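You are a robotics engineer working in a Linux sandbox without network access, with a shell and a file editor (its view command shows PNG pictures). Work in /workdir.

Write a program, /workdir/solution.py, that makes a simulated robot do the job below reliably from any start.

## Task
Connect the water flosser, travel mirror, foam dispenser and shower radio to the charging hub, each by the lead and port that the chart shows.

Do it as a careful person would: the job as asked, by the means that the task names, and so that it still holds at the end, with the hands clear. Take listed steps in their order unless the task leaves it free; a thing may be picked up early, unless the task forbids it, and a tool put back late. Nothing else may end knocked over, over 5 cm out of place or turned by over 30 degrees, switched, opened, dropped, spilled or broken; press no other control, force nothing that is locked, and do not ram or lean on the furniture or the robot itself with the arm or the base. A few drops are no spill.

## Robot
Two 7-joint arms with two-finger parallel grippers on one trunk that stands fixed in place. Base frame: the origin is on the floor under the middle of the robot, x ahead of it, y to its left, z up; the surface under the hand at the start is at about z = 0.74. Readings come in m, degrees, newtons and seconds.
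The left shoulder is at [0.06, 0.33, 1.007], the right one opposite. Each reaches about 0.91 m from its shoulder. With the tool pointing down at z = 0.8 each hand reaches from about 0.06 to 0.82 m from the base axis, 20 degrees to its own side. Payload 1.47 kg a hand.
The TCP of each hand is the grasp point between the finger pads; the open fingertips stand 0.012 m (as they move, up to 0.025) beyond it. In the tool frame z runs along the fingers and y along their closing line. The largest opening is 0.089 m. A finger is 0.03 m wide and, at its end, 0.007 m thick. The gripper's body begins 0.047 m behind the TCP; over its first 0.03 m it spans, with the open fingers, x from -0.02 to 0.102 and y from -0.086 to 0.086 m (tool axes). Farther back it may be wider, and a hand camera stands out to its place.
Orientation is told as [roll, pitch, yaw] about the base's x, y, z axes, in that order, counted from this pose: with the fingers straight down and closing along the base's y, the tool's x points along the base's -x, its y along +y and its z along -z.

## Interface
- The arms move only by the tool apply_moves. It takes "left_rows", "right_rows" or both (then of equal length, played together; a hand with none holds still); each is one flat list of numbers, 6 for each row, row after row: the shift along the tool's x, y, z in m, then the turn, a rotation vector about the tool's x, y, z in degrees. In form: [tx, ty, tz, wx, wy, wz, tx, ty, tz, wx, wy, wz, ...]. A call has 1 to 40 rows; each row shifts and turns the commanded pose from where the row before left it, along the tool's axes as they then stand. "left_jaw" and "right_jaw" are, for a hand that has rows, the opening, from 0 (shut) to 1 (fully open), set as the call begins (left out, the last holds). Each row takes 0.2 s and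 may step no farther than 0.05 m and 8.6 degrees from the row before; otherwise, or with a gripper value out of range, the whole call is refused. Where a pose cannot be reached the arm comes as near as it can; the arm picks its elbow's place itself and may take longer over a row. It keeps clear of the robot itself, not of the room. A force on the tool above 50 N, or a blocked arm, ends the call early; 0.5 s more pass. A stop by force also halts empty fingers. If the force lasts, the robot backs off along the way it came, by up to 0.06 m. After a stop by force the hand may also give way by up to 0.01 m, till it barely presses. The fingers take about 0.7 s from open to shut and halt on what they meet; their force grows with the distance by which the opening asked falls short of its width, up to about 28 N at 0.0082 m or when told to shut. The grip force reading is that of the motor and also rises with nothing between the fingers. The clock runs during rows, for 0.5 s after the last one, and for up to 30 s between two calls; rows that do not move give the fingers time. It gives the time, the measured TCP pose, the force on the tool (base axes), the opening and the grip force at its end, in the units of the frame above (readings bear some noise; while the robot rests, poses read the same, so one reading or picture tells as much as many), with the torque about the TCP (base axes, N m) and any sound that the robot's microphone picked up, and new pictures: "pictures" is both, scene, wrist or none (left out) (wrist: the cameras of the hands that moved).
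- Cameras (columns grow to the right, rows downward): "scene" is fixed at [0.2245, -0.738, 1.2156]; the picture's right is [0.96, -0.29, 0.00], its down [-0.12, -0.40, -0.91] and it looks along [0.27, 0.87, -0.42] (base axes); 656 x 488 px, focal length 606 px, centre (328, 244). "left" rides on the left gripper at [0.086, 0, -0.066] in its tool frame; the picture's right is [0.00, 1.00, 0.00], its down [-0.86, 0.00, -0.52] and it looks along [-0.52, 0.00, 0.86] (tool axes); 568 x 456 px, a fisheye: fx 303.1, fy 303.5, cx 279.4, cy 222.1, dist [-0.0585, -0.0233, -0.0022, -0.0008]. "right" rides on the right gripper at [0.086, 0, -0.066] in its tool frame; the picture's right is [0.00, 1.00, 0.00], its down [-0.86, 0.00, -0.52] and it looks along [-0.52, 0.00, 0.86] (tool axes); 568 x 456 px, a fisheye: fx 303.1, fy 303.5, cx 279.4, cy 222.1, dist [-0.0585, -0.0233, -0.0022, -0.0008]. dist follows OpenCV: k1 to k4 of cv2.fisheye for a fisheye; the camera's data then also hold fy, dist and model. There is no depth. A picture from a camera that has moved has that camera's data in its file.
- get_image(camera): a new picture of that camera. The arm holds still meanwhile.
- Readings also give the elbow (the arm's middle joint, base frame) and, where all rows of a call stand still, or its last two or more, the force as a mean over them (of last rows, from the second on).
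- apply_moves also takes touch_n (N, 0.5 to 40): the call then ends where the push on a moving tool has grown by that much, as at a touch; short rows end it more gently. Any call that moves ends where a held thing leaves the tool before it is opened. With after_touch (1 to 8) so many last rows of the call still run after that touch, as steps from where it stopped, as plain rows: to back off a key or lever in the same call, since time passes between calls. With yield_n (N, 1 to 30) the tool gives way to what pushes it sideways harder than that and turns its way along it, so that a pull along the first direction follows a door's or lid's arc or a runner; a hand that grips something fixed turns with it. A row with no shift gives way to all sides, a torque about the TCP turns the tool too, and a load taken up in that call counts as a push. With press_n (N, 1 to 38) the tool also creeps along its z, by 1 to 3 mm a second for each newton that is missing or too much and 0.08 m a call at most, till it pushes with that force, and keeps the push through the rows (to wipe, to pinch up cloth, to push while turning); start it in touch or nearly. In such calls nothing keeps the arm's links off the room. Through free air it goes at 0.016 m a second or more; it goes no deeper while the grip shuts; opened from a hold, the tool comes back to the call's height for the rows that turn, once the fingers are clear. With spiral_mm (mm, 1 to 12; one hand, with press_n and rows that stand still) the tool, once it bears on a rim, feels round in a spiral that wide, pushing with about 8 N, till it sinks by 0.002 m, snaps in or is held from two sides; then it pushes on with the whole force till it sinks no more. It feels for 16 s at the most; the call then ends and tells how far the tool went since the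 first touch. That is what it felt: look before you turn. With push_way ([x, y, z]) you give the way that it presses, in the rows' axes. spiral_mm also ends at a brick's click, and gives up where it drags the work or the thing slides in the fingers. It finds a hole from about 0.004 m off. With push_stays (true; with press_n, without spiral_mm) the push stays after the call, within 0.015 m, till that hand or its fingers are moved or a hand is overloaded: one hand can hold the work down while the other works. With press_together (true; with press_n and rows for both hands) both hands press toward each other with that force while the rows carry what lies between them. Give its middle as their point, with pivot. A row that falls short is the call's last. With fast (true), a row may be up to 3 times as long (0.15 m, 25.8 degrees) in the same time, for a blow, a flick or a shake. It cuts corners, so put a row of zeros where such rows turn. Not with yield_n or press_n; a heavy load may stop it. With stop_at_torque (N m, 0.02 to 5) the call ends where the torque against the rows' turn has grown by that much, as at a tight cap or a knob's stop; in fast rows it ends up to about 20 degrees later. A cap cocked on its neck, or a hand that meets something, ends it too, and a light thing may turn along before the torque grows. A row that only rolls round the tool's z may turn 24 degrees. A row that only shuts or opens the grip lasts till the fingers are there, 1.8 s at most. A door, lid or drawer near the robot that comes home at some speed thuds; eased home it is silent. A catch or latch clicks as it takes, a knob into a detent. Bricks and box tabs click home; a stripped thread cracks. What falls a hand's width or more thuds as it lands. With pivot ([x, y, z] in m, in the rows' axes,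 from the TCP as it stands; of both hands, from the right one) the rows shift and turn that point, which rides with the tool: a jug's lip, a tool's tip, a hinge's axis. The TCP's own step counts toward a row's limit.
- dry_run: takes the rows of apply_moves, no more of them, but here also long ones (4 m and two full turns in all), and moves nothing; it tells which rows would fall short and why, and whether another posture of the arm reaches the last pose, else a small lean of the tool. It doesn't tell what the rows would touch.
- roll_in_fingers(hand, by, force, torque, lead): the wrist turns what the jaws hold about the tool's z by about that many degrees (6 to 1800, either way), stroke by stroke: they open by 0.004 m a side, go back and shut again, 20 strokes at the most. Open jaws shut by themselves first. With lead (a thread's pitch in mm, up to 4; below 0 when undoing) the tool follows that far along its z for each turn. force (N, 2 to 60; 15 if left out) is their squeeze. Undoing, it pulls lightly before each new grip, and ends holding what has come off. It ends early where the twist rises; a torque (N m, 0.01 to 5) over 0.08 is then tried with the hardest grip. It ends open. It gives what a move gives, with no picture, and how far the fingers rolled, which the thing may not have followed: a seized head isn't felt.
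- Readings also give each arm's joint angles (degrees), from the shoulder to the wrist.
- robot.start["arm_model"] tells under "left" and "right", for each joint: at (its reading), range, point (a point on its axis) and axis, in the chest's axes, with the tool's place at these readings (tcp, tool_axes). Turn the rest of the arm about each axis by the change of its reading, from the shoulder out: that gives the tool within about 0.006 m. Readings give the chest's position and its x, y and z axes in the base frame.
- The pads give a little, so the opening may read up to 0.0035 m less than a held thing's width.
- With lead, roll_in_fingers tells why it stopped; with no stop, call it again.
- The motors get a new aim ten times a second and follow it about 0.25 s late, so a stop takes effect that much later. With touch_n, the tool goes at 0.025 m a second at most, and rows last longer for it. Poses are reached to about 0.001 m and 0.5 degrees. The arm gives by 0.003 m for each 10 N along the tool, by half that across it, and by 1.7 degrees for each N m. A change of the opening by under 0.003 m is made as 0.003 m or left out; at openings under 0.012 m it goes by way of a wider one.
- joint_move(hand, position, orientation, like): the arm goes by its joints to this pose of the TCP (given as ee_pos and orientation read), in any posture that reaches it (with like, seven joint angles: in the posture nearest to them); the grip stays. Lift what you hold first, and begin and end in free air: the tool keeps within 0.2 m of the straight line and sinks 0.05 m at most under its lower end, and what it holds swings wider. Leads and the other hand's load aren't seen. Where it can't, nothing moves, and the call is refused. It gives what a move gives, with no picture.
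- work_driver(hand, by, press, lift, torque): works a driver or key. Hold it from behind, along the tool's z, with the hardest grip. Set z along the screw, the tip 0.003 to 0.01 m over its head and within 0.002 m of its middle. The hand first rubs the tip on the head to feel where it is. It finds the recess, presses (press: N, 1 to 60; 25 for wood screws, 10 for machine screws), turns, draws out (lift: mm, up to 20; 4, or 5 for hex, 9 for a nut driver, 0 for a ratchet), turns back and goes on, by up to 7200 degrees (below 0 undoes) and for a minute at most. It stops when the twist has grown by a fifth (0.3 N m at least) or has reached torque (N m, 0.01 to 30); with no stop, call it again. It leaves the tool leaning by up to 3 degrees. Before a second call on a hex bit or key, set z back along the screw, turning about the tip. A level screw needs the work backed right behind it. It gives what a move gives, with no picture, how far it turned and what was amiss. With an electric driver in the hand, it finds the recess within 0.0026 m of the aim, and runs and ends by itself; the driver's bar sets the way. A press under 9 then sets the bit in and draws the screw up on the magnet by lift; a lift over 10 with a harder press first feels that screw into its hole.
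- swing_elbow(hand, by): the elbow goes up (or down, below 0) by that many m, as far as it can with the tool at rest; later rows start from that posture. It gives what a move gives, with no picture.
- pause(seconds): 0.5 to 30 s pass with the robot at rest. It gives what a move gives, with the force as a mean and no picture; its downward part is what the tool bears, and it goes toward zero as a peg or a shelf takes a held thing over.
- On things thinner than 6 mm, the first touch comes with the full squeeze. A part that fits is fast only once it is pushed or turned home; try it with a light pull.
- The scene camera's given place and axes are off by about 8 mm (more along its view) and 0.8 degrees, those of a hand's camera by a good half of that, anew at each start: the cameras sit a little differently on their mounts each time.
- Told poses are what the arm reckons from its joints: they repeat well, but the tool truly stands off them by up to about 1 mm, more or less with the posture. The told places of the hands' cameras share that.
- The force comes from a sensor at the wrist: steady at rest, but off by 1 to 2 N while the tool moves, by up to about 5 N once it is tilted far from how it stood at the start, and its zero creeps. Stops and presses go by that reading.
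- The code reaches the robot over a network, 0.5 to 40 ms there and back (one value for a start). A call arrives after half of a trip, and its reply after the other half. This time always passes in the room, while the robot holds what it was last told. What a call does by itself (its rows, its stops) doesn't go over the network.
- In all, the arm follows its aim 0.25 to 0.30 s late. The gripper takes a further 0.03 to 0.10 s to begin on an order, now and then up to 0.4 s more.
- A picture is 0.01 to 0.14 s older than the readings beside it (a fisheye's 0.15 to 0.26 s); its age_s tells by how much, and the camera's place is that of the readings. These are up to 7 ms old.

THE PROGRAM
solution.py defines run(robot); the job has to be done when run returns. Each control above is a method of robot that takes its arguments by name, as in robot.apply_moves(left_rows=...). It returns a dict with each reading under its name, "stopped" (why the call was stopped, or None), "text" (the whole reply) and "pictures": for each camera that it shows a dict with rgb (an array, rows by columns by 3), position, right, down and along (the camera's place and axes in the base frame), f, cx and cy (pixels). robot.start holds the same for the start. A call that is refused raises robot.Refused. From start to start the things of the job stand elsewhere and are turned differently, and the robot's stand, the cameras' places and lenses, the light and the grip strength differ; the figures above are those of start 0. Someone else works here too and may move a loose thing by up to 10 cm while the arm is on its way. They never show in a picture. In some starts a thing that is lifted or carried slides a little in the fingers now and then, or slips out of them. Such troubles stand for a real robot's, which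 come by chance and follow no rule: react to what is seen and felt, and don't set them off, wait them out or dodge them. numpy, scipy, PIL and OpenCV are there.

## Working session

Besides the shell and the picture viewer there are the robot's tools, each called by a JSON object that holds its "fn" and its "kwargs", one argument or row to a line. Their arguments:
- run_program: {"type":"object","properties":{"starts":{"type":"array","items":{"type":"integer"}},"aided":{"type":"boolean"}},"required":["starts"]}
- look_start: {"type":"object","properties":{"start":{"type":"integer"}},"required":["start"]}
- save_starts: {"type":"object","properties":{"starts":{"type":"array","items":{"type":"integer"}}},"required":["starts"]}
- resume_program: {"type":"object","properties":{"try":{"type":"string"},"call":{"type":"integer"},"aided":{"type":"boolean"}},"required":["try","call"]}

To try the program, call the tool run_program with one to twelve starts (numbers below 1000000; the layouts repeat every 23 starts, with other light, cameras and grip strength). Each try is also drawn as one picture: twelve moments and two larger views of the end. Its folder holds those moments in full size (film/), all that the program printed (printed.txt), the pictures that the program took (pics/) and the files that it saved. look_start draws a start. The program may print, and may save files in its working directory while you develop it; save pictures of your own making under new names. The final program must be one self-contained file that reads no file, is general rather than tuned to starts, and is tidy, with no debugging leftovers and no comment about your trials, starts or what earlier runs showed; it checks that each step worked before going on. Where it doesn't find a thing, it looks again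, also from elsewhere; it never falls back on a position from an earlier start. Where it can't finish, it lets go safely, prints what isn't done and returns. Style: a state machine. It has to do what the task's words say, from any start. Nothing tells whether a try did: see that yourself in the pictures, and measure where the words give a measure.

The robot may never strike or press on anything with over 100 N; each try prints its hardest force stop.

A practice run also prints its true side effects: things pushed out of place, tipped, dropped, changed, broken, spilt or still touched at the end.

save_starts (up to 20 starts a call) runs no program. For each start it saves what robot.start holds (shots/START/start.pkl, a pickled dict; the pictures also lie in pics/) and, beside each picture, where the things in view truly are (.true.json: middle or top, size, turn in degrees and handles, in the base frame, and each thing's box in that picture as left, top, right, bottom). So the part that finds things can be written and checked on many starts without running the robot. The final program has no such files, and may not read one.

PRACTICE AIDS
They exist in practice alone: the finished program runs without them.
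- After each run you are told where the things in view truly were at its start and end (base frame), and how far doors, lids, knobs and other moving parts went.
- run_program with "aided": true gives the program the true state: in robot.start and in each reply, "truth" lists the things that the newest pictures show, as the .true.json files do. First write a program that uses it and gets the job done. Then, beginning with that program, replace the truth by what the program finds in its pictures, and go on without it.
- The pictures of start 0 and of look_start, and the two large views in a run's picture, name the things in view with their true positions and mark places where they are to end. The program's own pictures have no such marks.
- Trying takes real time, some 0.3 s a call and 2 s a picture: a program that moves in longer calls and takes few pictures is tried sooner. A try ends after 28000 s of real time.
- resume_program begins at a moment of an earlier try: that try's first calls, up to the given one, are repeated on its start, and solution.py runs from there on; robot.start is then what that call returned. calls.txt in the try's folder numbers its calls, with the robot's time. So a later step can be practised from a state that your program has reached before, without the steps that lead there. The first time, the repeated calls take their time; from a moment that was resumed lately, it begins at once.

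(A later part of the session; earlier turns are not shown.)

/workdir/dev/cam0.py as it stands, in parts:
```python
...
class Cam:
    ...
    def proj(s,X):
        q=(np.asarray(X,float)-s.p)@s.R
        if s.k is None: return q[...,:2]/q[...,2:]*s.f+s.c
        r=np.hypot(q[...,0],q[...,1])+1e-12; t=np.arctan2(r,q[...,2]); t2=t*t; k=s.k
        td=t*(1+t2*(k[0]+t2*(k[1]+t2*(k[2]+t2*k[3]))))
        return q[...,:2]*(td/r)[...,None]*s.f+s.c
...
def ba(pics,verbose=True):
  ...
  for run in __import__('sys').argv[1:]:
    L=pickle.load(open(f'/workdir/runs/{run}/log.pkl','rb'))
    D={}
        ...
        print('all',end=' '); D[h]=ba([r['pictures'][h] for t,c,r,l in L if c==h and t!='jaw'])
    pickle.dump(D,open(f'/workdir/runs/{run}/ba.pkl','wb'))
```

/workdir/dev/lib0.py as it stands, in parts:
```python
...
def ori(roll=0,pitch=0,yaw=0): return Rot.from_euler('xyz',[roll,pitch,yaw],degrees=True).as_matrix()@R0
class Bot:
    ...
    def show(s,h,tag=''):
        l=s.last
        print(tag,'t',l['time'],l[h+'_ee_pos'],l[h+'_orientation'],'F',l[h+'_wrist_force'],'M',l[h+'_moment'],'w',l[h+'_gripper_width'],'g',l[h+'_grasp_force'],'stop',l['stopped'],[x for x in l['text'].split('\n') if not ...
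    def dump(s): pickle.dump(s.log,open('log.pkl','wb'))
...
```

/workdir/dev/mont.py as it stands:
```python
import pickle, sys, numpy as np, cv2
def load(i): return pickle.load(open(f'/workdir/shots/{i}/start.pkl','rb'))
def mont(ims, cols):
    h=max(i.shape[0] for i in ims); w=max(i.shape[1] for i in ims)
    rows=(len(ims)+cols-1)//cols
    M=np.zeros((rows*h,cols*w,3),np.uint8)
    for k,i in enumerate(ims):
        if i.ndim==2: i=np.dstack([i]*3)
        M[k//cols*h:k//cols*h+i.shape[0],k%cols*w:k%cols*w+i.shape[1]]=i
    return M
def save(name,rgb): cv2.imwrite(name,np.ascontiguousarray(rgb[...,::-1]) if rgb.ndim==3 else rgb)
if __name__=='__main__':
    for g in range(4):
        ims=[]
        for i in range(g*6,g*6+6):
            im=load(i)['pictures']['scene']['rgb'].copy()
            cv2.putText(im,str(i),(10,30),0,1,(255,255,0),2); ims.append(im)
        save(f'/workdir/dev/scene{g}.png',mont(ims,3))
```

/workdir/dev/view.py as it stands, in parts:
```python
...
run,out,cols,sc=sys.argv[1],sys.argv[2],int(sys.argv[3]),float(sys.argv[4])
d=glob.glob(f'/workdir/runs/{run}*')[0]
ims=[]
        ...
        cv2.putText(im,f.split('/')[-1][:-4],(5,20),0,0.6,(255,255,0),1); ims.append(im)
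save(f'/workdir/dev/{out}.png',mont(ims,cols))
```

```bash
cd /workdir; for s in 1 3; do grep -E -A2 '^(==|press)' runs/008_start$s/out.txt | grep -vE '^(--|down)' | sed 's/stop None \[\]//; s/ M \[[^]]*\]//; s/stopped in row [0-9] (\w* hand)://g; s/the commanded pose is now the measured one//g; s/it sank and bears again, or is held from two sides/SANK/g; s/tool went since the first touch//' | cut -c1-230 | tail -n $([ $s = 1 ] && echo 20 || echo 70); done
```

```text
== orange flat plug left
      [('orange flat ', [0.566, -0.052, 0.745], -7.0, 88)]
press t 257.6 [0.6905, 0.0356, 0.7932] [2.2, -13.7, -0.9] F [-11.6, 2.3, -3.8] w 0.0168 g 28.2 stop None ['the left : [0.0019, 0.0021, 0.0007]']
      [('orange flat ', [0.7, 0.036, 0.769], 0.0, 87), ('charging hub', [0.77, 0.054, 0.763], 0.0, 0)]
      [('orange flat ', [0.7, 0.036, 0.769], 0.0, 87)]
== orange round plug right
      [('orange round', [0.557, -0.153, 0.746], -52.0, 90)]
press t 291.4 [0.6973, -0.2639, 0.7931] [-0.8, -9.6, 0.1] F [-3.1, 0.0, 1.7] w 0.0128 g 27.2 stop  SANK;  ['the right : [0.0081, 0.0001, 0.0015]', 'heard: snap', ' SANK; ']
      [('orange round', [0.705, -0.263, 0.769], 0.0, 87), ('shower radio', [0.77, -0.263, 0.798], 0.0, 0)]
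      [('orange round', [0.705, -0.263, 0.769], 0.0, 87)]
== blue flat plug left
      [('blue flat pl', [0.661, 0.066, 0.745], 19.0, 90)]
press t 337.9 [0.6978, 0.0722, 0.7934] [-1.1, -12.3, 0.3] F [-0.7, -0.3, 0.1] w 0.0168 g 27.9 stop  SANK;  ['the left : [0.0065, 0.0004, 0.0009]', 'heard: snap', ' SANK; ']
      [('blue flat pl', [0.705, 0.072, 0.769], 0.0, 87), ('charging hub', [0.77, 0.054, 0.763], 0.0, 0)]
      [('blue flat pl', [0.705, 0.072, 0.769], 0.0, 88)]
== blue round plug left
      [('blue round p', [0.627, 0.165, 0.746], 16.0, 90)]
press t 365.1 [0.6974, 0.3459, 0.7932] [-0.2, -9.5, 0.2] F [-0.4, -0.1, -0.1] w 0.0128 g 28.3 stop  SANK;  ['the left : [0.0091, 0.0, 0.0018]', 'heard: snap', ' SANK; ']
      [('blue round p', [0.705, 0.346, 0.769], 0.0, 86), ('water flosse', [0.77, 0.346, 0.835], 0.0, 0)]
      [('blue round p', [0.705, 0.346, 0.769], 0.0, 86)]
== green flat plug right
      [('green flat p', [0.538, -0.022, 0.745], 0.0, 90)]
press t 99.2 [0.5985, -0.0032, 0.7929] [-1.4, -9.5, 0.2] F [-0.4, 0.2, -0.8] w 0.0166 g 27.6 stop  SANK;  ['the right : [0.0095, 0.0003, 0.0014]', 'heard: snap', ' SANK; ']
      [('green flat p', [0.605, -0.004, 0.768], 0.0, 90), ('charging hub', [0.67, 0.05, 0.763], 0.0, 0)]
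      [('green flat p', [0.605, -0.004, 0.768], 0.0, 90)]
== green round plug right
      [('green round ', [0.539, -0.127, 0.746], 2.0, 90)]
press t 124.1 [0.598, -0.0915, 0.7929] [-2.0, -9.9, 0.3] F [-0.5, -0.4, -1.1] w 0.0129 g 27.7 stop  SANK;  ['the right : [0.0089, 0.0006, 0.0013]', 'heard: snap', ' SANK; ']
      [('green round ', [0.605, -0.092, 0.769], 0.0, 87), ('foam dispens', [0.67, -0.092, 0.815], 0.0, 0)]
      [('green round ', [0.605, -0.092, 0.769], 0.0, 87)]
== red flat plug left
      [('red flat plu', [0.51, 0.316, 0.745], -26.0, 90)]
press t 156.0 [0.5998, 0.1032, 0.7936] [1.1, -7.7, -0.2] F [-0.9, -0.5, -1.0] w 0.0166 g 28.0 stop  SANK;  ['the left : [0.01, -0.0006, 0.0017]', 'heard: snap', ' SANK; ']
      [('red flat plu', [0.605, 0.104, 0.769], 0.0, 86), ('charging hub', [0.67, 0.05, 0.763], 0.0, 0)]
      [('red flat plu', [0.605, 0.104, 0.769], 0.0, 87)]
== red round plug left
      [('red round pl', [0.555, 0.386, 0.746], 56.0, 90)]
press t 197.8 [0.5923, 0.2166, 0.7915] [2.8, -14.3, -1.2] F [-10.5, -3.1, 1.6] w 0.0129 g 28.0 stop None ['the left : [0.0026, 0.0002, 0.0003]']
      [('red round pl', [0.601, 0.218, 0.768], -1.0, 89), ('travel mirro', [0.67, 0.218, 0.835], 0.0, 0)]
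      [('red round pl', [0.601, 0.218, 0.768], -1.0, 89)]
== orange flat plug left
      [('orange flat ', [0.459, -0.07, 0.745], 3.0, 87)]
press t 238.2 [0.5916, 0.0329, 0.7978] [-1.2, -13.5, 0.3] F [-10.1, 3.8, -5.0] w 0.0166 g 27.9 stop None ['the left : [0.0028, 0.0016, 0.0052]']
      [('orange flat ', [0.6, 0.032, 0.772], 0.0, 90), ('charging hub', [0.669, 0.05, 0.765], 0.0, 2)]
      [('orange flat ', [0.598, 0.032, 0.769], 0.0, 88)]
== orange round plug right
      [('orange round', [0.468, -0.172, 0.746], -53.0, 90)]
press t 272.9 [0.5982, -0.25, 0.7928] [-0.1, -8.3, 0.0] F [-0.7, 0.1, -0.9] w 0.0129 g 27.6 stop  SANK;  ['the right : [0.0102, -0.0003, 0.0019]', 'heard: snap', ' SANK; ']
      [('orange round', [0.605, -0.25, 0.769], 0.0, 87), ('shower radio', [0.67, -0.25, 0.798], 0.0, 0)]
      [('orange round', [0.605, -0.25, 0.769], 0.0, 87)]
== blue flat plug left
      [('blue flat pl', [0.452, 0.046, 0.745], -31.0, 90)]
press t 305.2 [0.6008, 0.0677, 0.7944] [1.0, -5.4, -0.2] F [-1.5, -0.1, -0.3] w 0.0166 g 27.5 stop  SANK;  ['the left : [0.0125, -0.0006, 0.0016]', 'heard: snap', ' SANK; ']
      [('blue flat pl', [0.605, 0.068, 0.769], 0.0, 86), ('charging hub', [0.67, 0.05, 0.763], 0.0, 0)]
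      [('blue flat pl', [0.605, 0.068, 0.769], 0.0, 87)]
== blue round plug left
      [('blue round p', [0.528, 0.153, 0.746], -17.0, 90)]
press t 333.0 [0.5966, 0.3022, 0.7986] [2.2, -12.2, -1.6] F [-0.8, 0.2, -0.1] w 0.0133 g 27.8 stop  SANK;  ['the left : [0.0102, -0.0054, 0.0005]', ' SANK; ']
      [('blue round p', [0.605, 0.303, 0.775], -1.0, 87), ('water flosse', [0.67, 0.351, 0.835], 0.0, 0)]
      [('blue round p', [0.611, 0.284, 0.746], 30.0, 90)]
== blue round plug left
      [('blue round p', [0.611, 0.284, 0.746], 30.0, 90)]
```

View /workdir/runs/008_start3/film.png

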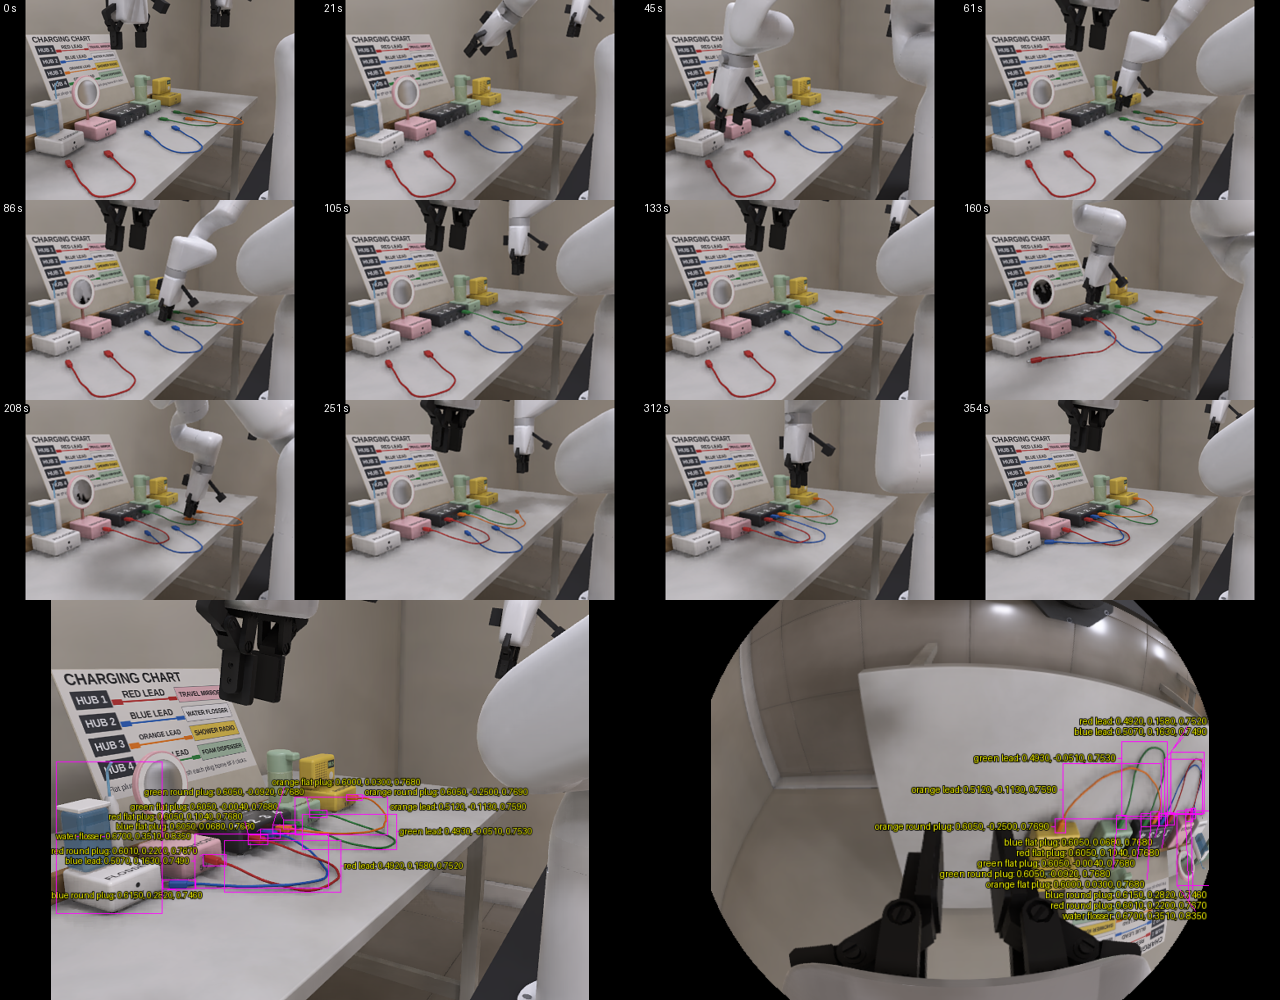

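```bash
cd /workdir; tail -32 runs/008_start3/out.txt | sed 's/stop None \[\]//; s/ M \[[^]]*\]//' | cut -c1-200; head -16 runs/008_start3/out.txt| sed 's/stop None \[\]//; s/ M \[[^]]*\]//' | cut -c1-200; python3 - <<'EOF'
import pickle
L=pickle.load(open('/workdir/runs/008_start3/log.pkl','rb'))
for t,c,r,l in L[-13:]:
    print(t,c,l[c+'_joint angles'],[(x['centre'],x['yaw']) for x in r['truth'] if 'floss' in x['name']])
EOF
```

```text
grip t 294.0 [0.4434, 0.0505, 0.7693] [-0.1, -14.8, -30.8] F [-0.2, -0.3, 1.3] w 0.0166 g 28.3 
      [('blue flat pl', [0.452, 0.046, 0.745], -31.0, 90)]
      [('blue flat pl', [0.452, 0.046, 0.789], -31.0, 90)]
carried t 298.2 [0.5581, 0.0673, 0.8143] [0.1, -15.1, -0.1] F [-0.1, 0.0, -0.2] w 0.017 g 28.2 
      [('blue flat pl', [0.568, 0.067, 0.79], 0.0, 90)]
front t 300.4 [0.5802, 0.0679, 0.793] [0.3, -15.0, -0.1] F [-0.1, 0.2, -0.2] w 0.017 g 28.2 
      [('blue flat pl', [0.59, 0.068, 0.769], 0.0, 90), ('charging hub', [0.668, 0.05, 0.763], 0.0, 0)]
press t 305.2 [0.6008, 0.0677, 0.7944] [1.0, -5.4, -0.2] F [-1.5, -0.1, -0.3] w 0.0166 g 27.5 stop stopped in row 5 (left hand): it sank and bears again, or is held from two sides; the commanded pose 
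      [('blue flat pl', [0.605, 0.068, 0.769], 0.0, 86), ('charging hub', [0.67, 0.05, 0.763], 0.0, 0)]
      [('blue flat pl', [0.605, 0.068, 0.769], 0.0, 87)]
== blue round plug left
      [('blue round p', [0.528, 0.153, 0.746], -17.0, 90)]
down t 318.3 [0.5181, 0.1553, 0.768] [0.2, -15.2, -17.0] F [-0.2, -0.1, 0.3] w 0.0292 g 0.1 stop touch ['']
grip t 320.6 [0.5181, 0.1556, 0.7693] [0.3, -15.2, -17.0] F [-0.2, 0.1, 0.3] w 0.0129 g 28.6 
      [('blue round p', [0.528, 0.153, 0.746], -17.0, 90)]
      [('blue round p', [0.528, 0.153, 0.79], -17.0, 90)]
carried t 324.0 [0.539, 0.2514, 0.8135] [1.1, -15.2, -8.2] F [-0.3, 0.1, -0.1] w 0.0129 g 27.8 stop None ['left hand out of reach, approached as far as the arm can: row 5 (row 5: joint 3, 7 at its end
      [('blue round p', [0.549, 0.25, 0.79], -8.0, 90)]
front t 326.0 [0.5642, 0.3091, 0.8001] [2.3, -15.0, -2.7] F [0.1, -0.2, -0.1] w 0.0129 g 27.7 stop None ['left hand out of reach, approached as far as the arm can: row 1 (row 1: joint 3, 7 at its end 
      [('blue round p', [0.574, 0.31, 0.777], -2.0, 90), ('water flosse', [0.67, 0.351, 0.835], 0.0, 0)]
press t 333.0 [0.5966, 0.3022, 0.7986] [2.2, -12.2, -1.6] F [-0.8, 0.2, -0.1] w 0.0133 g 27.8 stop stopped in row 5 (left hand): it sank and bears again, or is held from two sides; the commanded pose 
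      [('blue round p', [0.605, 0.303, 0.775], -1.0, 87), ('water flosse', [0.67, 0.351, 0.835], 0.0, 0)]
      [('blue round p', [0.611, 0.284, 0.746], 30.0, 90)]
== blue round plug left
      [('blue round p', [0.611, 0.284, 0.746], 30.0, 90)]
down t 343.7 [0.5986, 0.281, 0.7686] [0.4, -14.7, 30.3] F [-1.5, 0.3, 2.7] w 0.0303 g 0.1 stop touch ['']
grip t 346.4 [0.5994, 0.283, 0.7766] [0.4, -14.8, 30.4] F [-5.6, 3.0, 15.9] w 0.0 g 19.2 
      [('blue round p', [0.615, 0.282, 0.746], 30.0, 90)]
      [('blue round p', [0.615, 0.282, 0.746], 30.0, 90)]
carried t 349.8 [0.5656, 0.34, 0.8205] [0.4, -14.9, 4.7] F [0.0, 0.2, 0.0] w 0.0 g 20.2 stop None ['left hand out of reach, approached as far as the arm can: row 5 (row 5: joint 1, 3, 7 at its end (1 
      [('blue round p', [0.615, 0.282, 0.746], 30.0, 90)]
real 495.63470125198364
      [('charging hub', [0.669, 0.05, 0.763], 0.0, 0)]
push t 30.5 [0.6, 0.0483, 0.7846] [0.2, -14.0, 0.0] F [-21.3, 3.6, 7.3] w 0.0544 g 3.6 
      [('charging hub', [0.67, 0.05, 0.763], 0.0, 0)]
      [('travel mirro', [0.65, 0.216, 0.835], -2.0, 0)]
push t 40.2 [0.5999, 0.2167, 0.7838] [0.1, -14.0, 0.0] F [-18.7, 0.7, 6.8] w 0.054 g 2.6 
      [('travel mirro', [0.67, 0.217, 0.835], 0.0, 0)]
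      [('water flosse', [0.655, 0.351, 0.835], 8.0, 0)]
push t 49.8 [0.5997, 0.3455, 0.7834] [0.3, -13.8, 0.3] F [-19.1, 1.1, 6.0] w 0.0536 g 2.7 
      [('water flosse', [0.67, 0.351, 0.835], 0.0, 0)]
      [('foam dispens', [0.667, -0.093, 0.815], -2.0, 0)]
push t 65.0 [0.6005, -0.0902, 0.7833] [-0.5, -13.9, 0.0] F [-20.5, -2.3, 8.2] w 0.054 g 3.3 
      [('foam dispens', [0.67, -0.092, 0.815], 0.0, 0)]
      [('shower radio', [0.655, -0.251, 0.798], -4.0, 0)]
push t 74.4 [0.6006, -0.2468, 0.7833] [0.1, -13.8, -0.1] F [-20.1, -1.4, 8.2] w 0.054 g 3.6 
      [('shower radio', [0.67, -0.25, 0.798], 0.0, 0)]
== green flat plug right
near blue round plug left [-153.9, -7.4, 174.9, 136.9, -0.8, 20.6, -175.3] [([0.67, 0.351, 0.835], -90.0)]
grip blue round plug left [-152.9, -18.4, 174.5, 137.6, 1.2, 8.9, -176.2] [([0.67, 0.351, 0.835], -90.0)]
lift blue round plug left [-152.8, -11.3, 173.9, 137.2, 0.7, 16.8, -176.2] [([0.67, 0.351, 0.835], -90.0)]
carried blue round plug left [-165.3, -10.5, 174.9, 138.6, -2.2, 15.8, -176.2] [([0.67, 0.351, 0.835], -90.0)]
front blue round plug left [-171.1, -15.4, 173.9, 134.4, -3.1, 15.2, -176.4] [([0.67, 0.351, 0.835], -90.0)]
pressed blue round plug left [-170.8, -20.9, 174.3, 124.7, -1.7, 22.5, -175.8] [([0.67, 0.351, 0.835], -90.0)]
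done blue round plug left [-168.8, -9.5, 172.2, 130.1, -0.4, 25.8, -175.8] [([0.67, 0.351, 0.835], -90.0)]
ov left [-166.2, -1.3, 170.4, 133.4, -0.7, 35.3, -175.1] [([0.67, 0.351, 0.835], -90.0)]
near blue round plug left [-146.0, -19.3, 153.0, 122.0, -1.5, 28.8, -139.7] [([0.67, 0.351, 0.835], -90.0)]
grip blue round plug left [-145.5, -27.9, 152.8, 123.0, 6.3, 21.0, -143.9] [([0.67, 0.351, 0.835], -90.0)]
lift blue round plug left [-142.2, -23.0, 149.2, 122.8, 3.8, 26.2, -142.7] [([0.67, 0.351, 0.835], -90.0)]
carried blue round plug left [-175.1, -12.6, 174.3, 133.8, -0.7, 18.8, -175.1] [([0.67, 0.351, 0.835], -90.0)]
lost left [-174.0, -9.2, 173.0, 134.6, -1.9, 21.2, -175.3] [([0.67, 0.351, 0.835], -90.0)]
```

```bash
cd /workdir/dev
cat > kin.py <<'EOF'
import numpy as np, pickle
from scipy.spatial.transform import Rotation as Rot
from lib0 import ori
class Kin:
    def __init__(s,start,h):
        m=start['arm_model'][h]; s.at=np.radians(m['at']); s.lim=np.radians(m['range']); s.pt=np.array(m['point'])+start['chest position']; s.ax=np.array(m['axis']); s.ax/=np.linalg.norm(s.ax,axis=1)[:,None]
        s.tcp=np.array(m['tcp'])+start['chest position']; s.R=np.array(m['tool_axes']).T
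    def fk(s,q):
        R=np.eye(3); t=np.zeros(3); P=[];A=[]
        Rs=Rot.from_rotvec(s.ax*(q-s.at)[:,None]).as_matrix()
        for i in range(7):
            P.append(R@s.pt[i]+t); A.append(R@s.ax[i])
            t=t+R@(s.pt[i]-Rs[i]@s.pt[i]); R=R@Rs[i]
        return R@s.tcp+t,R@s.R,np.array(P),np.array(A)
    def swing(s,q,sg):
        p,R,P,A=s.fk(q); a=P[4]-P[0]; a/=np.linalg.norm(a); e=P[3]-P[0]; up=np.array([0,0,1.])-a[2]*a; up/=np.linalg.norm(up); out=np.cross(up,a)*sg
        return np.degrees(np.arctan2(e@out,e@up))
if __name__=='__main__':
    st=pickle.load(open('/workdir/shots/3/start.pkl','rb')); K={h:Kin(st,h) for h in ('left','right')}
    L=pickle.load(open('/workdir/runs/008_start3/log.pkl','rb'))
    for t,c,r,l in L:
        if t.split()[0] in('grip','lift','pressed','done','carried'): continue
        q=np.radians(l[c+'_joint angles']); p,R,P,A=K[c].fk(q)
        print(t[:14].ljust(14),c[0],np.round(l[c+'_ee_pos'],2),int(l[c+'_orientation'][2]),np.round(np.degrees(q)).astype(int),'sw %.0f'%K[c].swing(q,1 if c=='left' else -1),'err %.1f'%(1000*np.linalg.norm(p-l[c+'_ee_pos'])))
EOF
python3 kin.py
```

```text
cal            l [0.36 0.45 1.1 ] 0 [  35  -91  -37  154  -54   69 -161] sw 97 err 0.6
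cal            l [0.36 0.45 1.1 ] 0 [  35  -91  -37  154  -54   69 -161] sw 97 err 0.6
cal            r [ 0.36 -0.45  1.1 ] 0 [  33  -90  -37  155  -53   67 -162] sw 95 err 0.4
cal            r [ 0.36 -0.45  1.1 ] 0 [  33  -90  -37  155  -53   67 -162] sw 95 err 0.4
ov0            l [0.46 0.17 1.  ] 0 [  78  -14  -51  120  -12   69 -148] sw 13 err 0.5
ov0            r [ 0.46 -0.17  1.  ] 0 [  72  -12  -47  120   -9   69 -150] sw 11 err 0.3
chart          l [0.52 0.05 1.  ] 0 [ 68  -7 -30 131 -63  32 -94] sw 4 err 0.6
row            l [0.52 0.05 1.  ] 0 [  70    0  -35  117  -15   47 -136] sw -0 err 0.4
face charging  l [0.55 0.05 0.84] 0 [  61   23  -31  117    7   30 -152] sw -12 err 0.6
face charging  l [0.55 0.05 0.84] 0 [  60   23  -30  117    6   30 -152] sw -11 err 0.4
face travel mi l [0.54 0.22 0.84] 0 [  51    8  -37  137    3   22 -167] sw -5 err 0.3
face travel mi l [0.55 0.22 0.84] 0 [  30   10  -16  133   -2   22 -164] sw -3 err 0.3
face water flo l [0.54 0.34 0.84] 0 [ -41    7   39  138   -9   22 -175] sw 5 err 0.5
face water flo l [0.55 0.35 0.84] 0 [ -42   10   39  136  -14   22 -172] sw 7 err 1.0
face foam disp r [ 0.55 -0.09  0.84] 0 [  73   24  -46  122   19   29 -165] sw -17 err 0.5
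face foam disp r [ 0.56 -0.09  0.84] 0 [  58   20  -31  122    6   28 -156] sw -10 err 0.7
face shower ra r [ 0.54 -0.25  0.84] 0 [  45    8  -34  137    2   22 -171] sw -4 err 0.3
face shower ra r [ 0.56 -0.25  0.84] 0 [  21    9  -11  134   -3   22 -167] sw -2 err 0.9
ov             r [ 0.45 -0.02  0.93] 0 [  36    7    3  114    0   58 -141] sw 0 err 0.6
near green fla r [ 0.53 -0.02  0.84] 0 [  36   20   -1  118  -16   30 -132] sw -0 err 0.5
front green fl r [ 0.58 -0.    0.79] 0 [  35   34   -2  105  -15   30 -134] sw -1 err 0.5
ov             r [ 0.45 -0.13  0.93] 0 [  24   -4    3  127    0   56 -152] sw -0 err 0.8
near green rou r [ 0.53 -0.13  0.84] 2 [  23   11    1  131  -13   25 -147] sw 0 err 0.5
front green ro r [ 0.58 -0.09  0.79] 0 [  26   27   -1  117  -15   24 -141] sw -1 err 0.7
ov             l [0.45 0.32 0.93] 0 [-103   37  113  134  -37   67 -148] sw 39 err 0.4
near red flat  l [0.5  0.32 0.84] -26 [ -91   40   88  141  -59   38 -166] sw 41 err 0.8
front red flat l [0.58 0.1  0.79] 0 [ -27   43   57  114  -66   43 -111] sw 35 err 0.9
ov             l [0.45 0.39 0.93] 0 [-108   43  110  133  -42   71 -154] sw 46 err 0.3
near red round l [0.55 0.38 0.84] 55 [-65  24  65 128 -51  44 -89] sw 22 err 0.6
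front red roun l [0.58 0.22 0.79] 0 [ -46   41   61  122  -68   39 -121] sw 35 err 0.9
ov             l [ 0.45 -0.07  0.93] 0 [  -8   39   70   97  -38   72 -110] sw 38 err 0.6
near orange fl l [ 0.45 -0.07  0.84] 3 [ -3  37  60 112 -57  53 -90] sw 31 err 0.4
front orange f l [0.58 0.03 0.79] 0 [ -12   45   51  105  -62   46 -109] sw 33 err 0.8
ov             r [ 0.45 -0.17  0.93] 0 [  64   -9  -40  131   -7   56 -152] sw 7 err 0.3
near orange ro r [ 0.46 -0.16  0.84] -53 [ 60   5 -33 137 -19  39 -84] sw -3 err 0.7
front orange r r [ 0.58 -0.25  0.79] 0 [  20   20  -10  129    2   16 -170] sw -4 err 0.8
ov             l [0.45 0.05 0.93] 0 [ -75  -13  107  118   15   59 -155] sw -14 err 0.7
near blue flat l [0.44 0.05 0.84] -30 [-124   -5  160  140    1   20 -175] sw -2 err 0.7
front blue fla l [0.58 0.07 0.79] 0 [-133  -30  160  115    4   24 -152] sw -10 err 0.7
ov             l [0.45 0.15 0.93] 0 [-124    6  149  129   -4   56 -152] sw 4 err 0.5
near blue roun l [0.52 0.16 0.84] -17 [-154   -7  175  137   -1   21 -175] sw -1 err 0.8
front blue rou l [0.56 0.31 0.8 ] -2 [-171  -15  174  134   -3   15 -176] sw -2 err 1.0
ov             l [0.53 0.3  0.88] 0 [-166   -1  170  133   -1   35 -175] sw -0 err 0.9
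near blue roun l [0.6  0.28 0.84] 29 [-146  -19  153  122   -2   29 -140] sw -9 err 0.7
lost           l [0.56 0.34 0.84] 3 [-174   -9  173  135   -2   21 -175] sw -1 err 1.1
```

```bash
cd /workdir/dev
cat > vl.py <<'EOF'
import sys, pickle, glob, cv2, numpy as np
from mont import *
# vl.py run out cols scale tagprefix[:k]...
run,out,cols,sc=sys.argv[1],sys.argv[2],int(sys.argv[3]),float(sys.argv[4])
L=pickle.load(open(glob.glob(f'/workdir/runs/{run}*')[0]+'/log.pkl','rb')); ims=[]; crop=None; gam=1
for n in sys.argv[5:]:
    if n.startswith('crop='): crop=[int(x) for x in n[5:].split(',')]; continue
    if n.startswith('gam='): gam=float(n[4:]); continue
    tag,_,k=n.partition(':'); S=[e for e in L if e[0].startswith(tag)]
    if k: S=[S[int(i)] for i in k.split(',')]
    for t,c,r,l in S:
        im=r['pictures'][c]['rgb']
        if crop: im=im[crop[1]:crop[3],crop[0]:crop[2]]
        im=cv2.resize((255*(im/255.)**gam).astype(np.uint8),None,fx=sc,fy=sc,interpolation=cv2.INTER_CUBIC)
        cv2.putText(im,t,(5,20),0,0.6,(255,255,0),1); ims.append(im)
save(f'/workdir/dev/{out}.png',mont(ims,cols))
EOF
python3 vl.py 008_start3 a 3 1.1 cal:0,3 chart row face:0,5 ov:5,8 near:6
```

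```text
(no output)
```

View /workdir/dev/a.png

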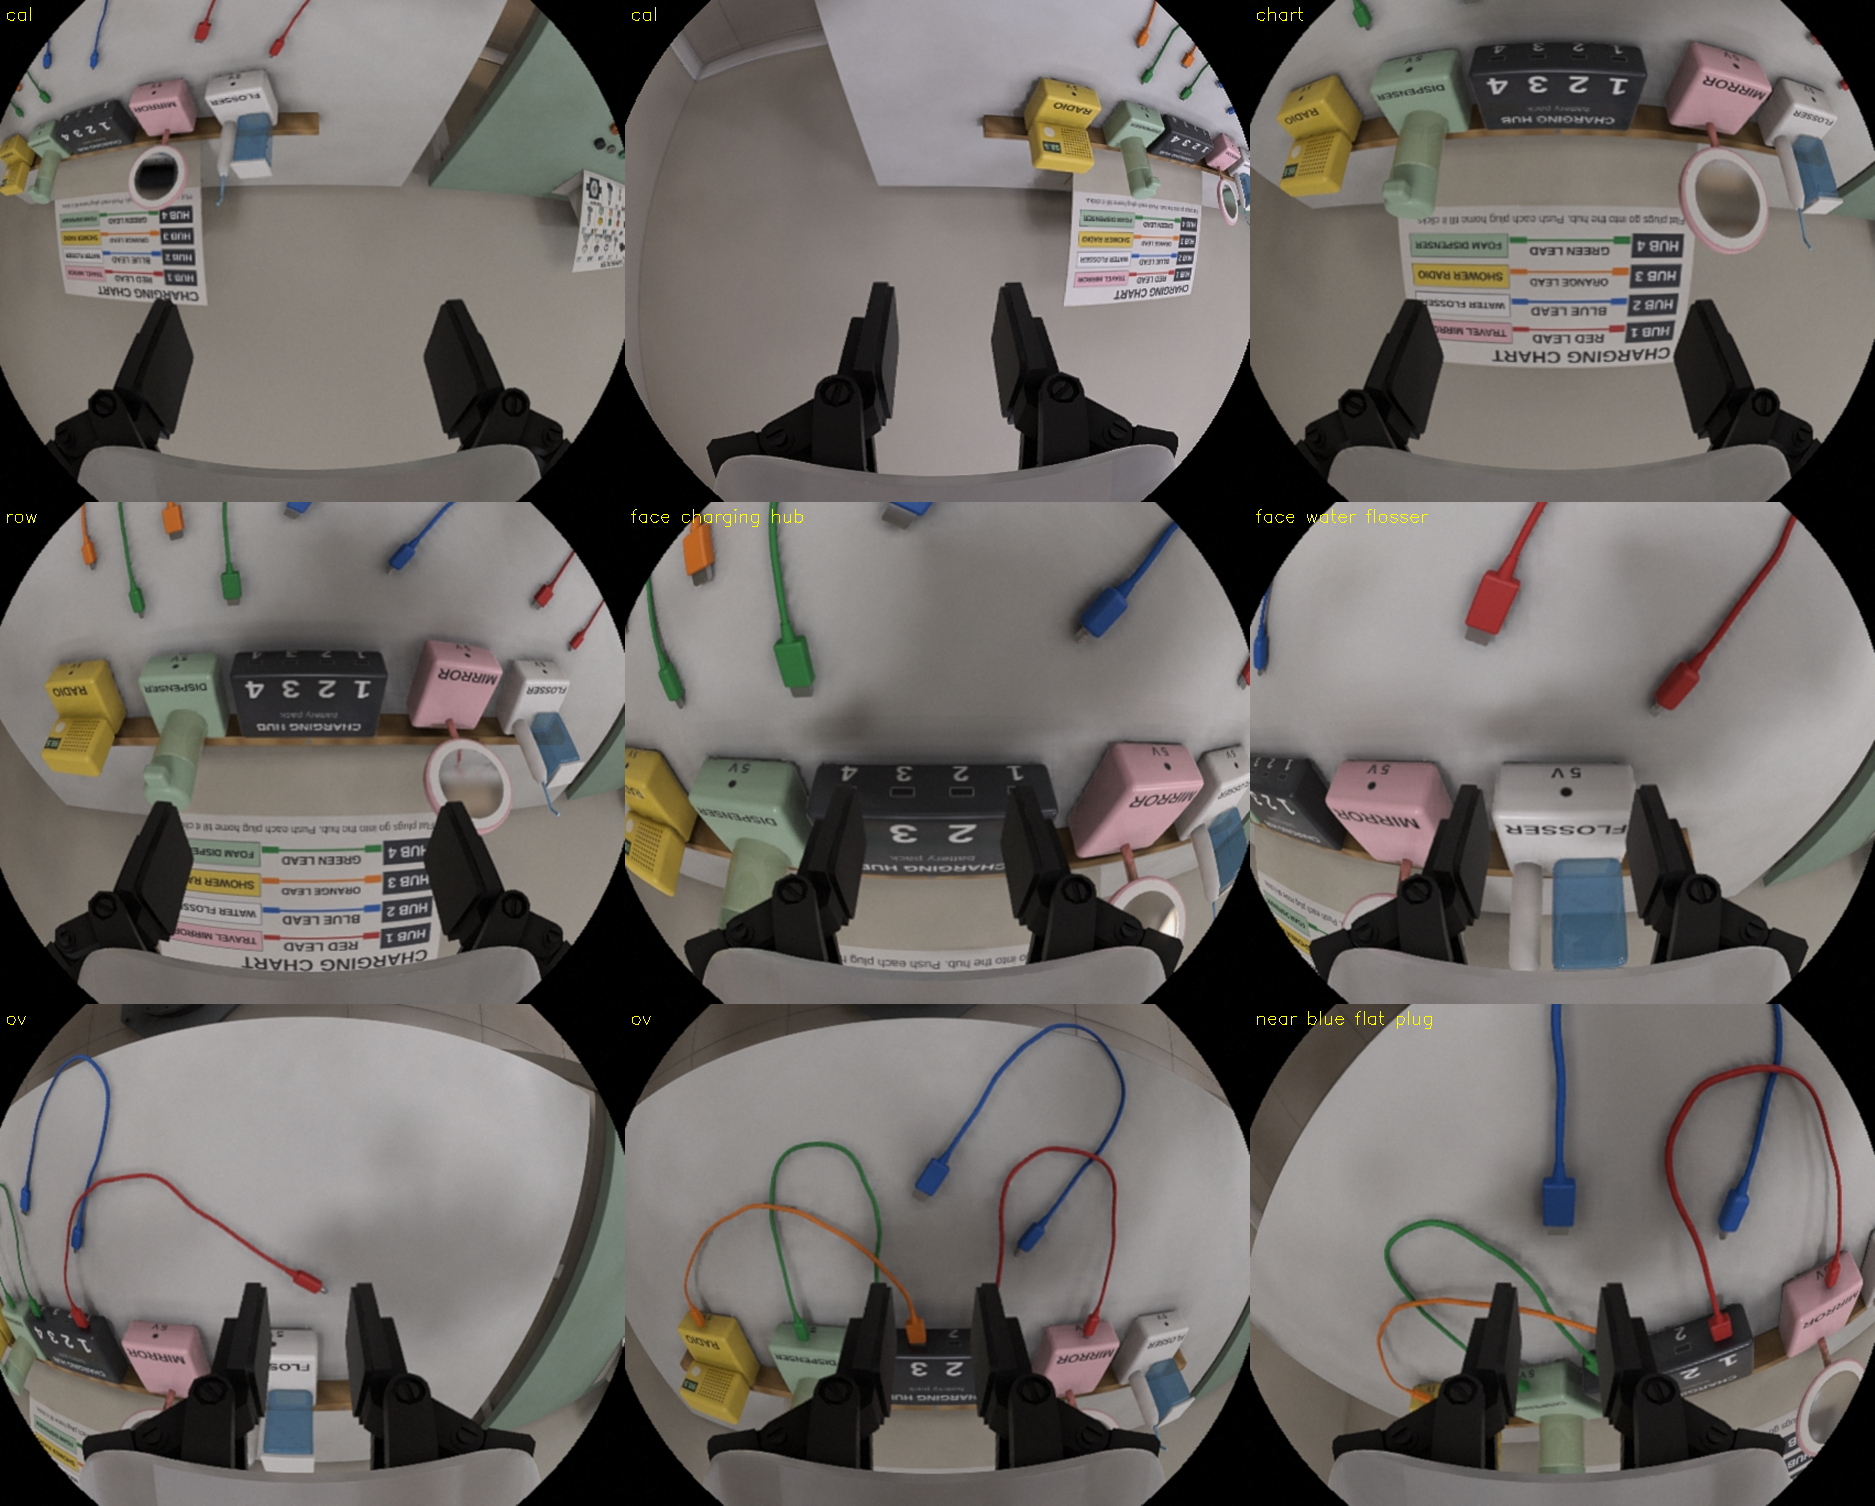

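```bash
cd /workdir/dev; cat > fcal.py <<'EOF'
from cam0 import *
from scipy import ndimage as ndi
import glob,sys,os
P0=dict(XN=.016,YO=.0069,ZP=.0008,XP=.0147,XC=.008,YC=.012,ZC=.012,Z1=.012,Z2=.0243,YI=0.0)
def edges(w,P):
    h=w/2; zt=P['Z1'] if w>.06 else P['Z2']; E=[]
    E.append(([P['XN'],h+.003,zt],[P['XN'],h+.0058,zt],[0,0,1],5))
    E.append(([P['XN'],h+P['YO'],zt-.002],[P['XN'],h+P['YO'],zt-.013],[0,1,0],10))
    E.append(([.011,h+P['YI'],zt-P['ZP']],[-.011,h+P['YI'],zt-P['ZP']],[0,0,1],16))
    E.append(([-P['XP'],h+P['YI'],zt-.005],[-P['XP'],h+P['YI'],zt-.033],[-1,0,0],20))
    if w<.06:
        E.append(([P['XC'],h+P['YC'],zt-P['ZC']-.003],[P['XC'],h+P['YC'],zt-P['ZC']-.016],[0,1,0],10))
        E.append(([P['XC'],h+P['YC']-.001,zt-P['ZC']],[P['XC'],h+P['YC']-.002,zt-P['ZC']],[0,0,1],2))
    A=[];T=[];O=[]
    for s in (1,-1):
        m=np.array([1,s,1])
        for a,b,o,n in E:
            a=np.array(a)*m;b=np.array(b)*m
            A+=list(np.linspace(a,b,n)); T+=[(b-a)/np.linalg.norm(b-a)]*n; O+=[np.array(o)*m]*n
    return np.array(A),np.array(T),np.array(O)
def toolpic(r,l,h):
    p=dict(r['pictures'][h]); a=np.radians(31.0)
    t=np.array(l[h+'_ee_pos']); R=ori(*l[h+'_orientation'])
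    p['position']=R.T@(p['position']-t)
    for k in ('right','down','along'): p[k]=R.T@p[k]
    return p
def measure(p,w,d,P,reach):
    C=Cam(p,d); A,T,O=edges(w,P); a=C.proj(A); t=C.proj(A+1e-4*T)-a; t/=np.linalg.norm(t,axis=1)[:,None]
    n=np.c_[-t[:,1],t[:,0]]; n*=np.sign(np.sum(n*(C.proj(A+1e-4*O)-a),1))[:,None]
    g=ndi.gaussian_filter(p['rgb'].mean(2),0.8); s=np.arange(-reach,reach+.01,.25)
    q=a[:,None]+s[None,:,None]*n[:,None]
    pr=ndi.map_coordinates(g,[q[...,1],q[...,0]],order=3); gr=np.gradient(pr,axis=1)
    k=np.clip(gr.argmax(1),1,len(s)-2); i=np.arange(len(k)); y0,y1,y2=gr[i,k-1],gr[i,k],gr[i,k+1]
    off=s[k]+.25*np.clip(.5*(y0-y2)/(y0-2*y1+y2-1e-9),-1,1)
    return a+off[:,None]*n,n,y1>0.4*np.median(y1)
def coarse(ps,P):
    best=None
    G=[ndi.gaussian_filter(p['rgb'].mean(2),1.5) for p,w in ps]
    def score(t):
        sc=0
        for (p,w),g in zip(ps,G):
            C=Cam(p,np.r_[t,0,0,0]); A,T,O=edges(w,P); a=C.proj(A); t_=C.proj(A+1e-4*T)-a; t_/=np.linalg.norm(t_,axis=1)[:,None]
            n=np.c_[-t_[:,1],t_[:,0]]; n*=np.sign(np.sum(n*(C.proj(A+1e-4*O)-a),1))[:,None]
            f=lambda q: ndi.map_coordinates(g,[q[:,1],q[:,0]],order=1)
            sc+=np.mean(f(a+3*n)-f(a-3*n))
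        return sc
    t=np.zeros(3)
    for st,rng in ((.003,3),(.001,2)):
        cand=[t+st*np.array([i,j,k*1.5]) for i in range(-rng,rng+1) for j in range(-rng,rng+1) for k in range(-rng-1,rng+2)]
        t=max(cand,key=score)
    return np.r_[t,0,0,0]
def resid(ps,M,d,P,bias):
    out=[]
    for (p,w),(e,n,ok) in zip(ps,M):
        out.append((np.sum((Cam(p,d).proj(edges(w,P)[0])-e)*n,1)+bias)*ok)
    return np.concatenate(out)
SIG=np.r_[[.003,.003,.007],[np.radians(.3)]*3]
def fit(ps,P,d=None):
    if d is None: d=coarse(ps,P)
    b=0
    for reach in (4,2,2):
        M=[measure(p,w,d,P,reach) for p,w in ps]
        o=least_squares(lambda x: np.r_[resid(ps,M,x[:6],P,x[6])/.3,x[:6]/SIG,x[6]/.3],np.r_[d,b],loss='soft_l1',x_scale=np.r_[SIG,1]); d=o.x[:6]; b=o.x[6]
    return d,b,M
if __name__=='__main__':
    S=[]
    for run in sys.argv[1:]:
        L=pickle.load(open(f'/workdir/runs/{run}/log.pkl','rb'))
        if not os.path.exists(f'/workdir/runs/{run}/ba.pkl'):
            D={h:ba([r['pictures'][h] for t,c,r,l in L if c==h and t.split()[0] in('ov','near','done','face','ov0','row')]) for h in ('left','right')}
            pickle.dump(D,open(f'/workdir/runs/{run}/ba.pkl','wb'))
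        D=pickle.load(open(f'/workdir/runs/{run}/ba.pkl','rb'))
        for h in ('left','right'):
            J=[(r,l) for t,c,r,l in L if t in('jaw','cal') and c==h]
            J=[J[0],J[2] if len(J)>2 else J[1]]
            S.append((run,h,[(toolpic(r,l,h),l[h+'_gripper_width']) for r,l in J],D[h]))
    P=dict(P0); keys=list(P); ds=[None]*len(S)
    for it in range(3):
        F=[fit(s[2],P,d) for s,d in zip(S,ds)]
        def res(x):
            Q=dict(zip(keys,x[:len(keys)])); out=[(x[:len(keys)]-np.array([P0[k] for k in keys]))/np.array([.0005,.001,.001,.001,.005,.003,.005,.0005,.0005,.0002])]
            for i,(s,f) in enumerate(zip(S,F)):
                y=x[len(keys)+7*i:][:7]; out+=[resid(s[2],f[2],y[:6],Q,y[6])/.4,(y[:6]-s[3])/np.r_[[.0005]*3,[np.radians(.12)]*3],[y[6]/.3]]
            return np.concatenate(out)
        o=least_squares(res,np.r_[[P[k] for k in keys],np.concatenate([np.r_[f[0],f[1]] for f in F])],loss='soft_l1',x_scale='jac',max_nfev=12)
        P=dict(zip(keys,o.x[:len(keys)])); ds=[o.x[len(keys)+7*i:][:6] for i in range(len(S))]
        print({k:round(v*1000,2) for k,v in P.items()})
    for s in S:
        d,b,M=fit(s[2],P); r=resid(s[2],M,d,P,b)
        print(s[0],s[1].ljust(5),(d[:3]*1000).round(1),np.degrees(d[3:]).round(2),'diff',((d-s[3])[:3]*1000).round(1),np.degrees((d-s[3])[3:]).round(2),'bias %.2f med %.2f'%(b,np.median(abs(r))))
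    pickle.dump(P,open('fingerP.pkl','wb'))
EOF
time python3 fcal.py 005_start0 005_start5 008_start1 008_start3
```

```text
7265 2876 rms 0.392 t mm [-0.37 -2.3   1.64] deg [ 0.254 -0.328 -0.389]
1439 602 rms 0.413 t mm [8.52 9.76 2.08] deg [-0.481  0.194  0.406]
6075 2323 rms 0.382 t mm [-0.73  2.12 -0.47] deg [-0.285  0.217 -0.021]
4770 1481 rms 0.428 t mm [16.74 -0.28  0.65] deg [ 0.084 -0.423 -0.346]
{'XN': np.float64(15.8), 'YO': np.float64(7.01), 'ZP': np.float64(-0.15), 'XP': np.float64(14.59), 'XC': np.float64(8.59), 'YC': np.float64(11.96), 'ZC': np.float64(10.66), 'Z1': np.float64(11.37), 'Z2': np.float64(23.54), 'YI': np.float64(-0.01)}
{'XN': np.float64(15.79), 'YO': np.float64(6.96), 'ZP': np.float64(-1.1), 'XP': np.float64(14.64), 'XC': np.float64(8.04), 'YC': np.float64(13.04), 'ZC': np.float64(9.28), 'Z1': np.float64(10.52), 'Z2': np.float64(22.72), 'YI': np.float64(0.01)}
{'XN': np.float64(15.97), 'YO': np.float64(6.92), 'ZP': np.float64(-1.14), 'XP': np.float64(14.45), 'XC': np.float64(7.85), 'YC': np.float64(13.92), 'ZC': np.float64(8.94), 'Z1': np.float64(9.85), 'Z2': np.float64(22.01), 'YI': np.float64(0.03)}
005_start0 left  [ -2.8  -2.1 -11.6] [ 0.01 -0.42  0.58] diff [-0.1  0.   0.5] [0.01 0.09 0.05] bias -0.03 med 0.09
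005_start0 right [ 0.4 -1.8  8.4] [-0.01 -0.04 -0.27] diff [-0.  -0.1 -0.2] [-0.06 -0.07  0.07] bias 0.00 med 0.07
005_start5 left  [-1.6  2.  -0.6] [ 0.31 -0.17 -0.  ] diff [-0.3  0.4  0.8] [ 0.27  0.09 -0.04] bias -0.11 med 0.10
005_start5 right [-2.5  1.1  0.1] [ 0.33 -0.03 -0.12] diff [-0.1 -0.3 -0.7] [ 0.29  0.07 -0.02] bias -0.20 med 0.10
008_start1 left  [-0.9 -2.1  1.9] [ 0.45 -0.09 -0.39] diff [-0.5  0.2  0.2] [ 0.2   0.24 -0.  ] bias -0.04 med 0.10
008_start1 right [-0.4  4.8 -0.7] [-0.19  0.28  0.25] diff [-8.9 -5.  -2.8] [ 0.29  0.08 -0.16] bias -0.11 med 0.09
008_start3 left  [-0.6  1.6  0.4] [-0.47  0.28 -0.  ] diff [ 0.1 -0.5  0.8] [-0.19  0.06  0.02] bias -0.11 med 0.14
008_start3 right [-4.3  1.3  2.3] [-0.19 -0.26 -0.27] diff [-21.    1.6   1.6] [-0.27  0.17  0.07] bias -0.02 med 0.10
real	0m47.749s
user	1m4.875s
sys	0m2.092s
```

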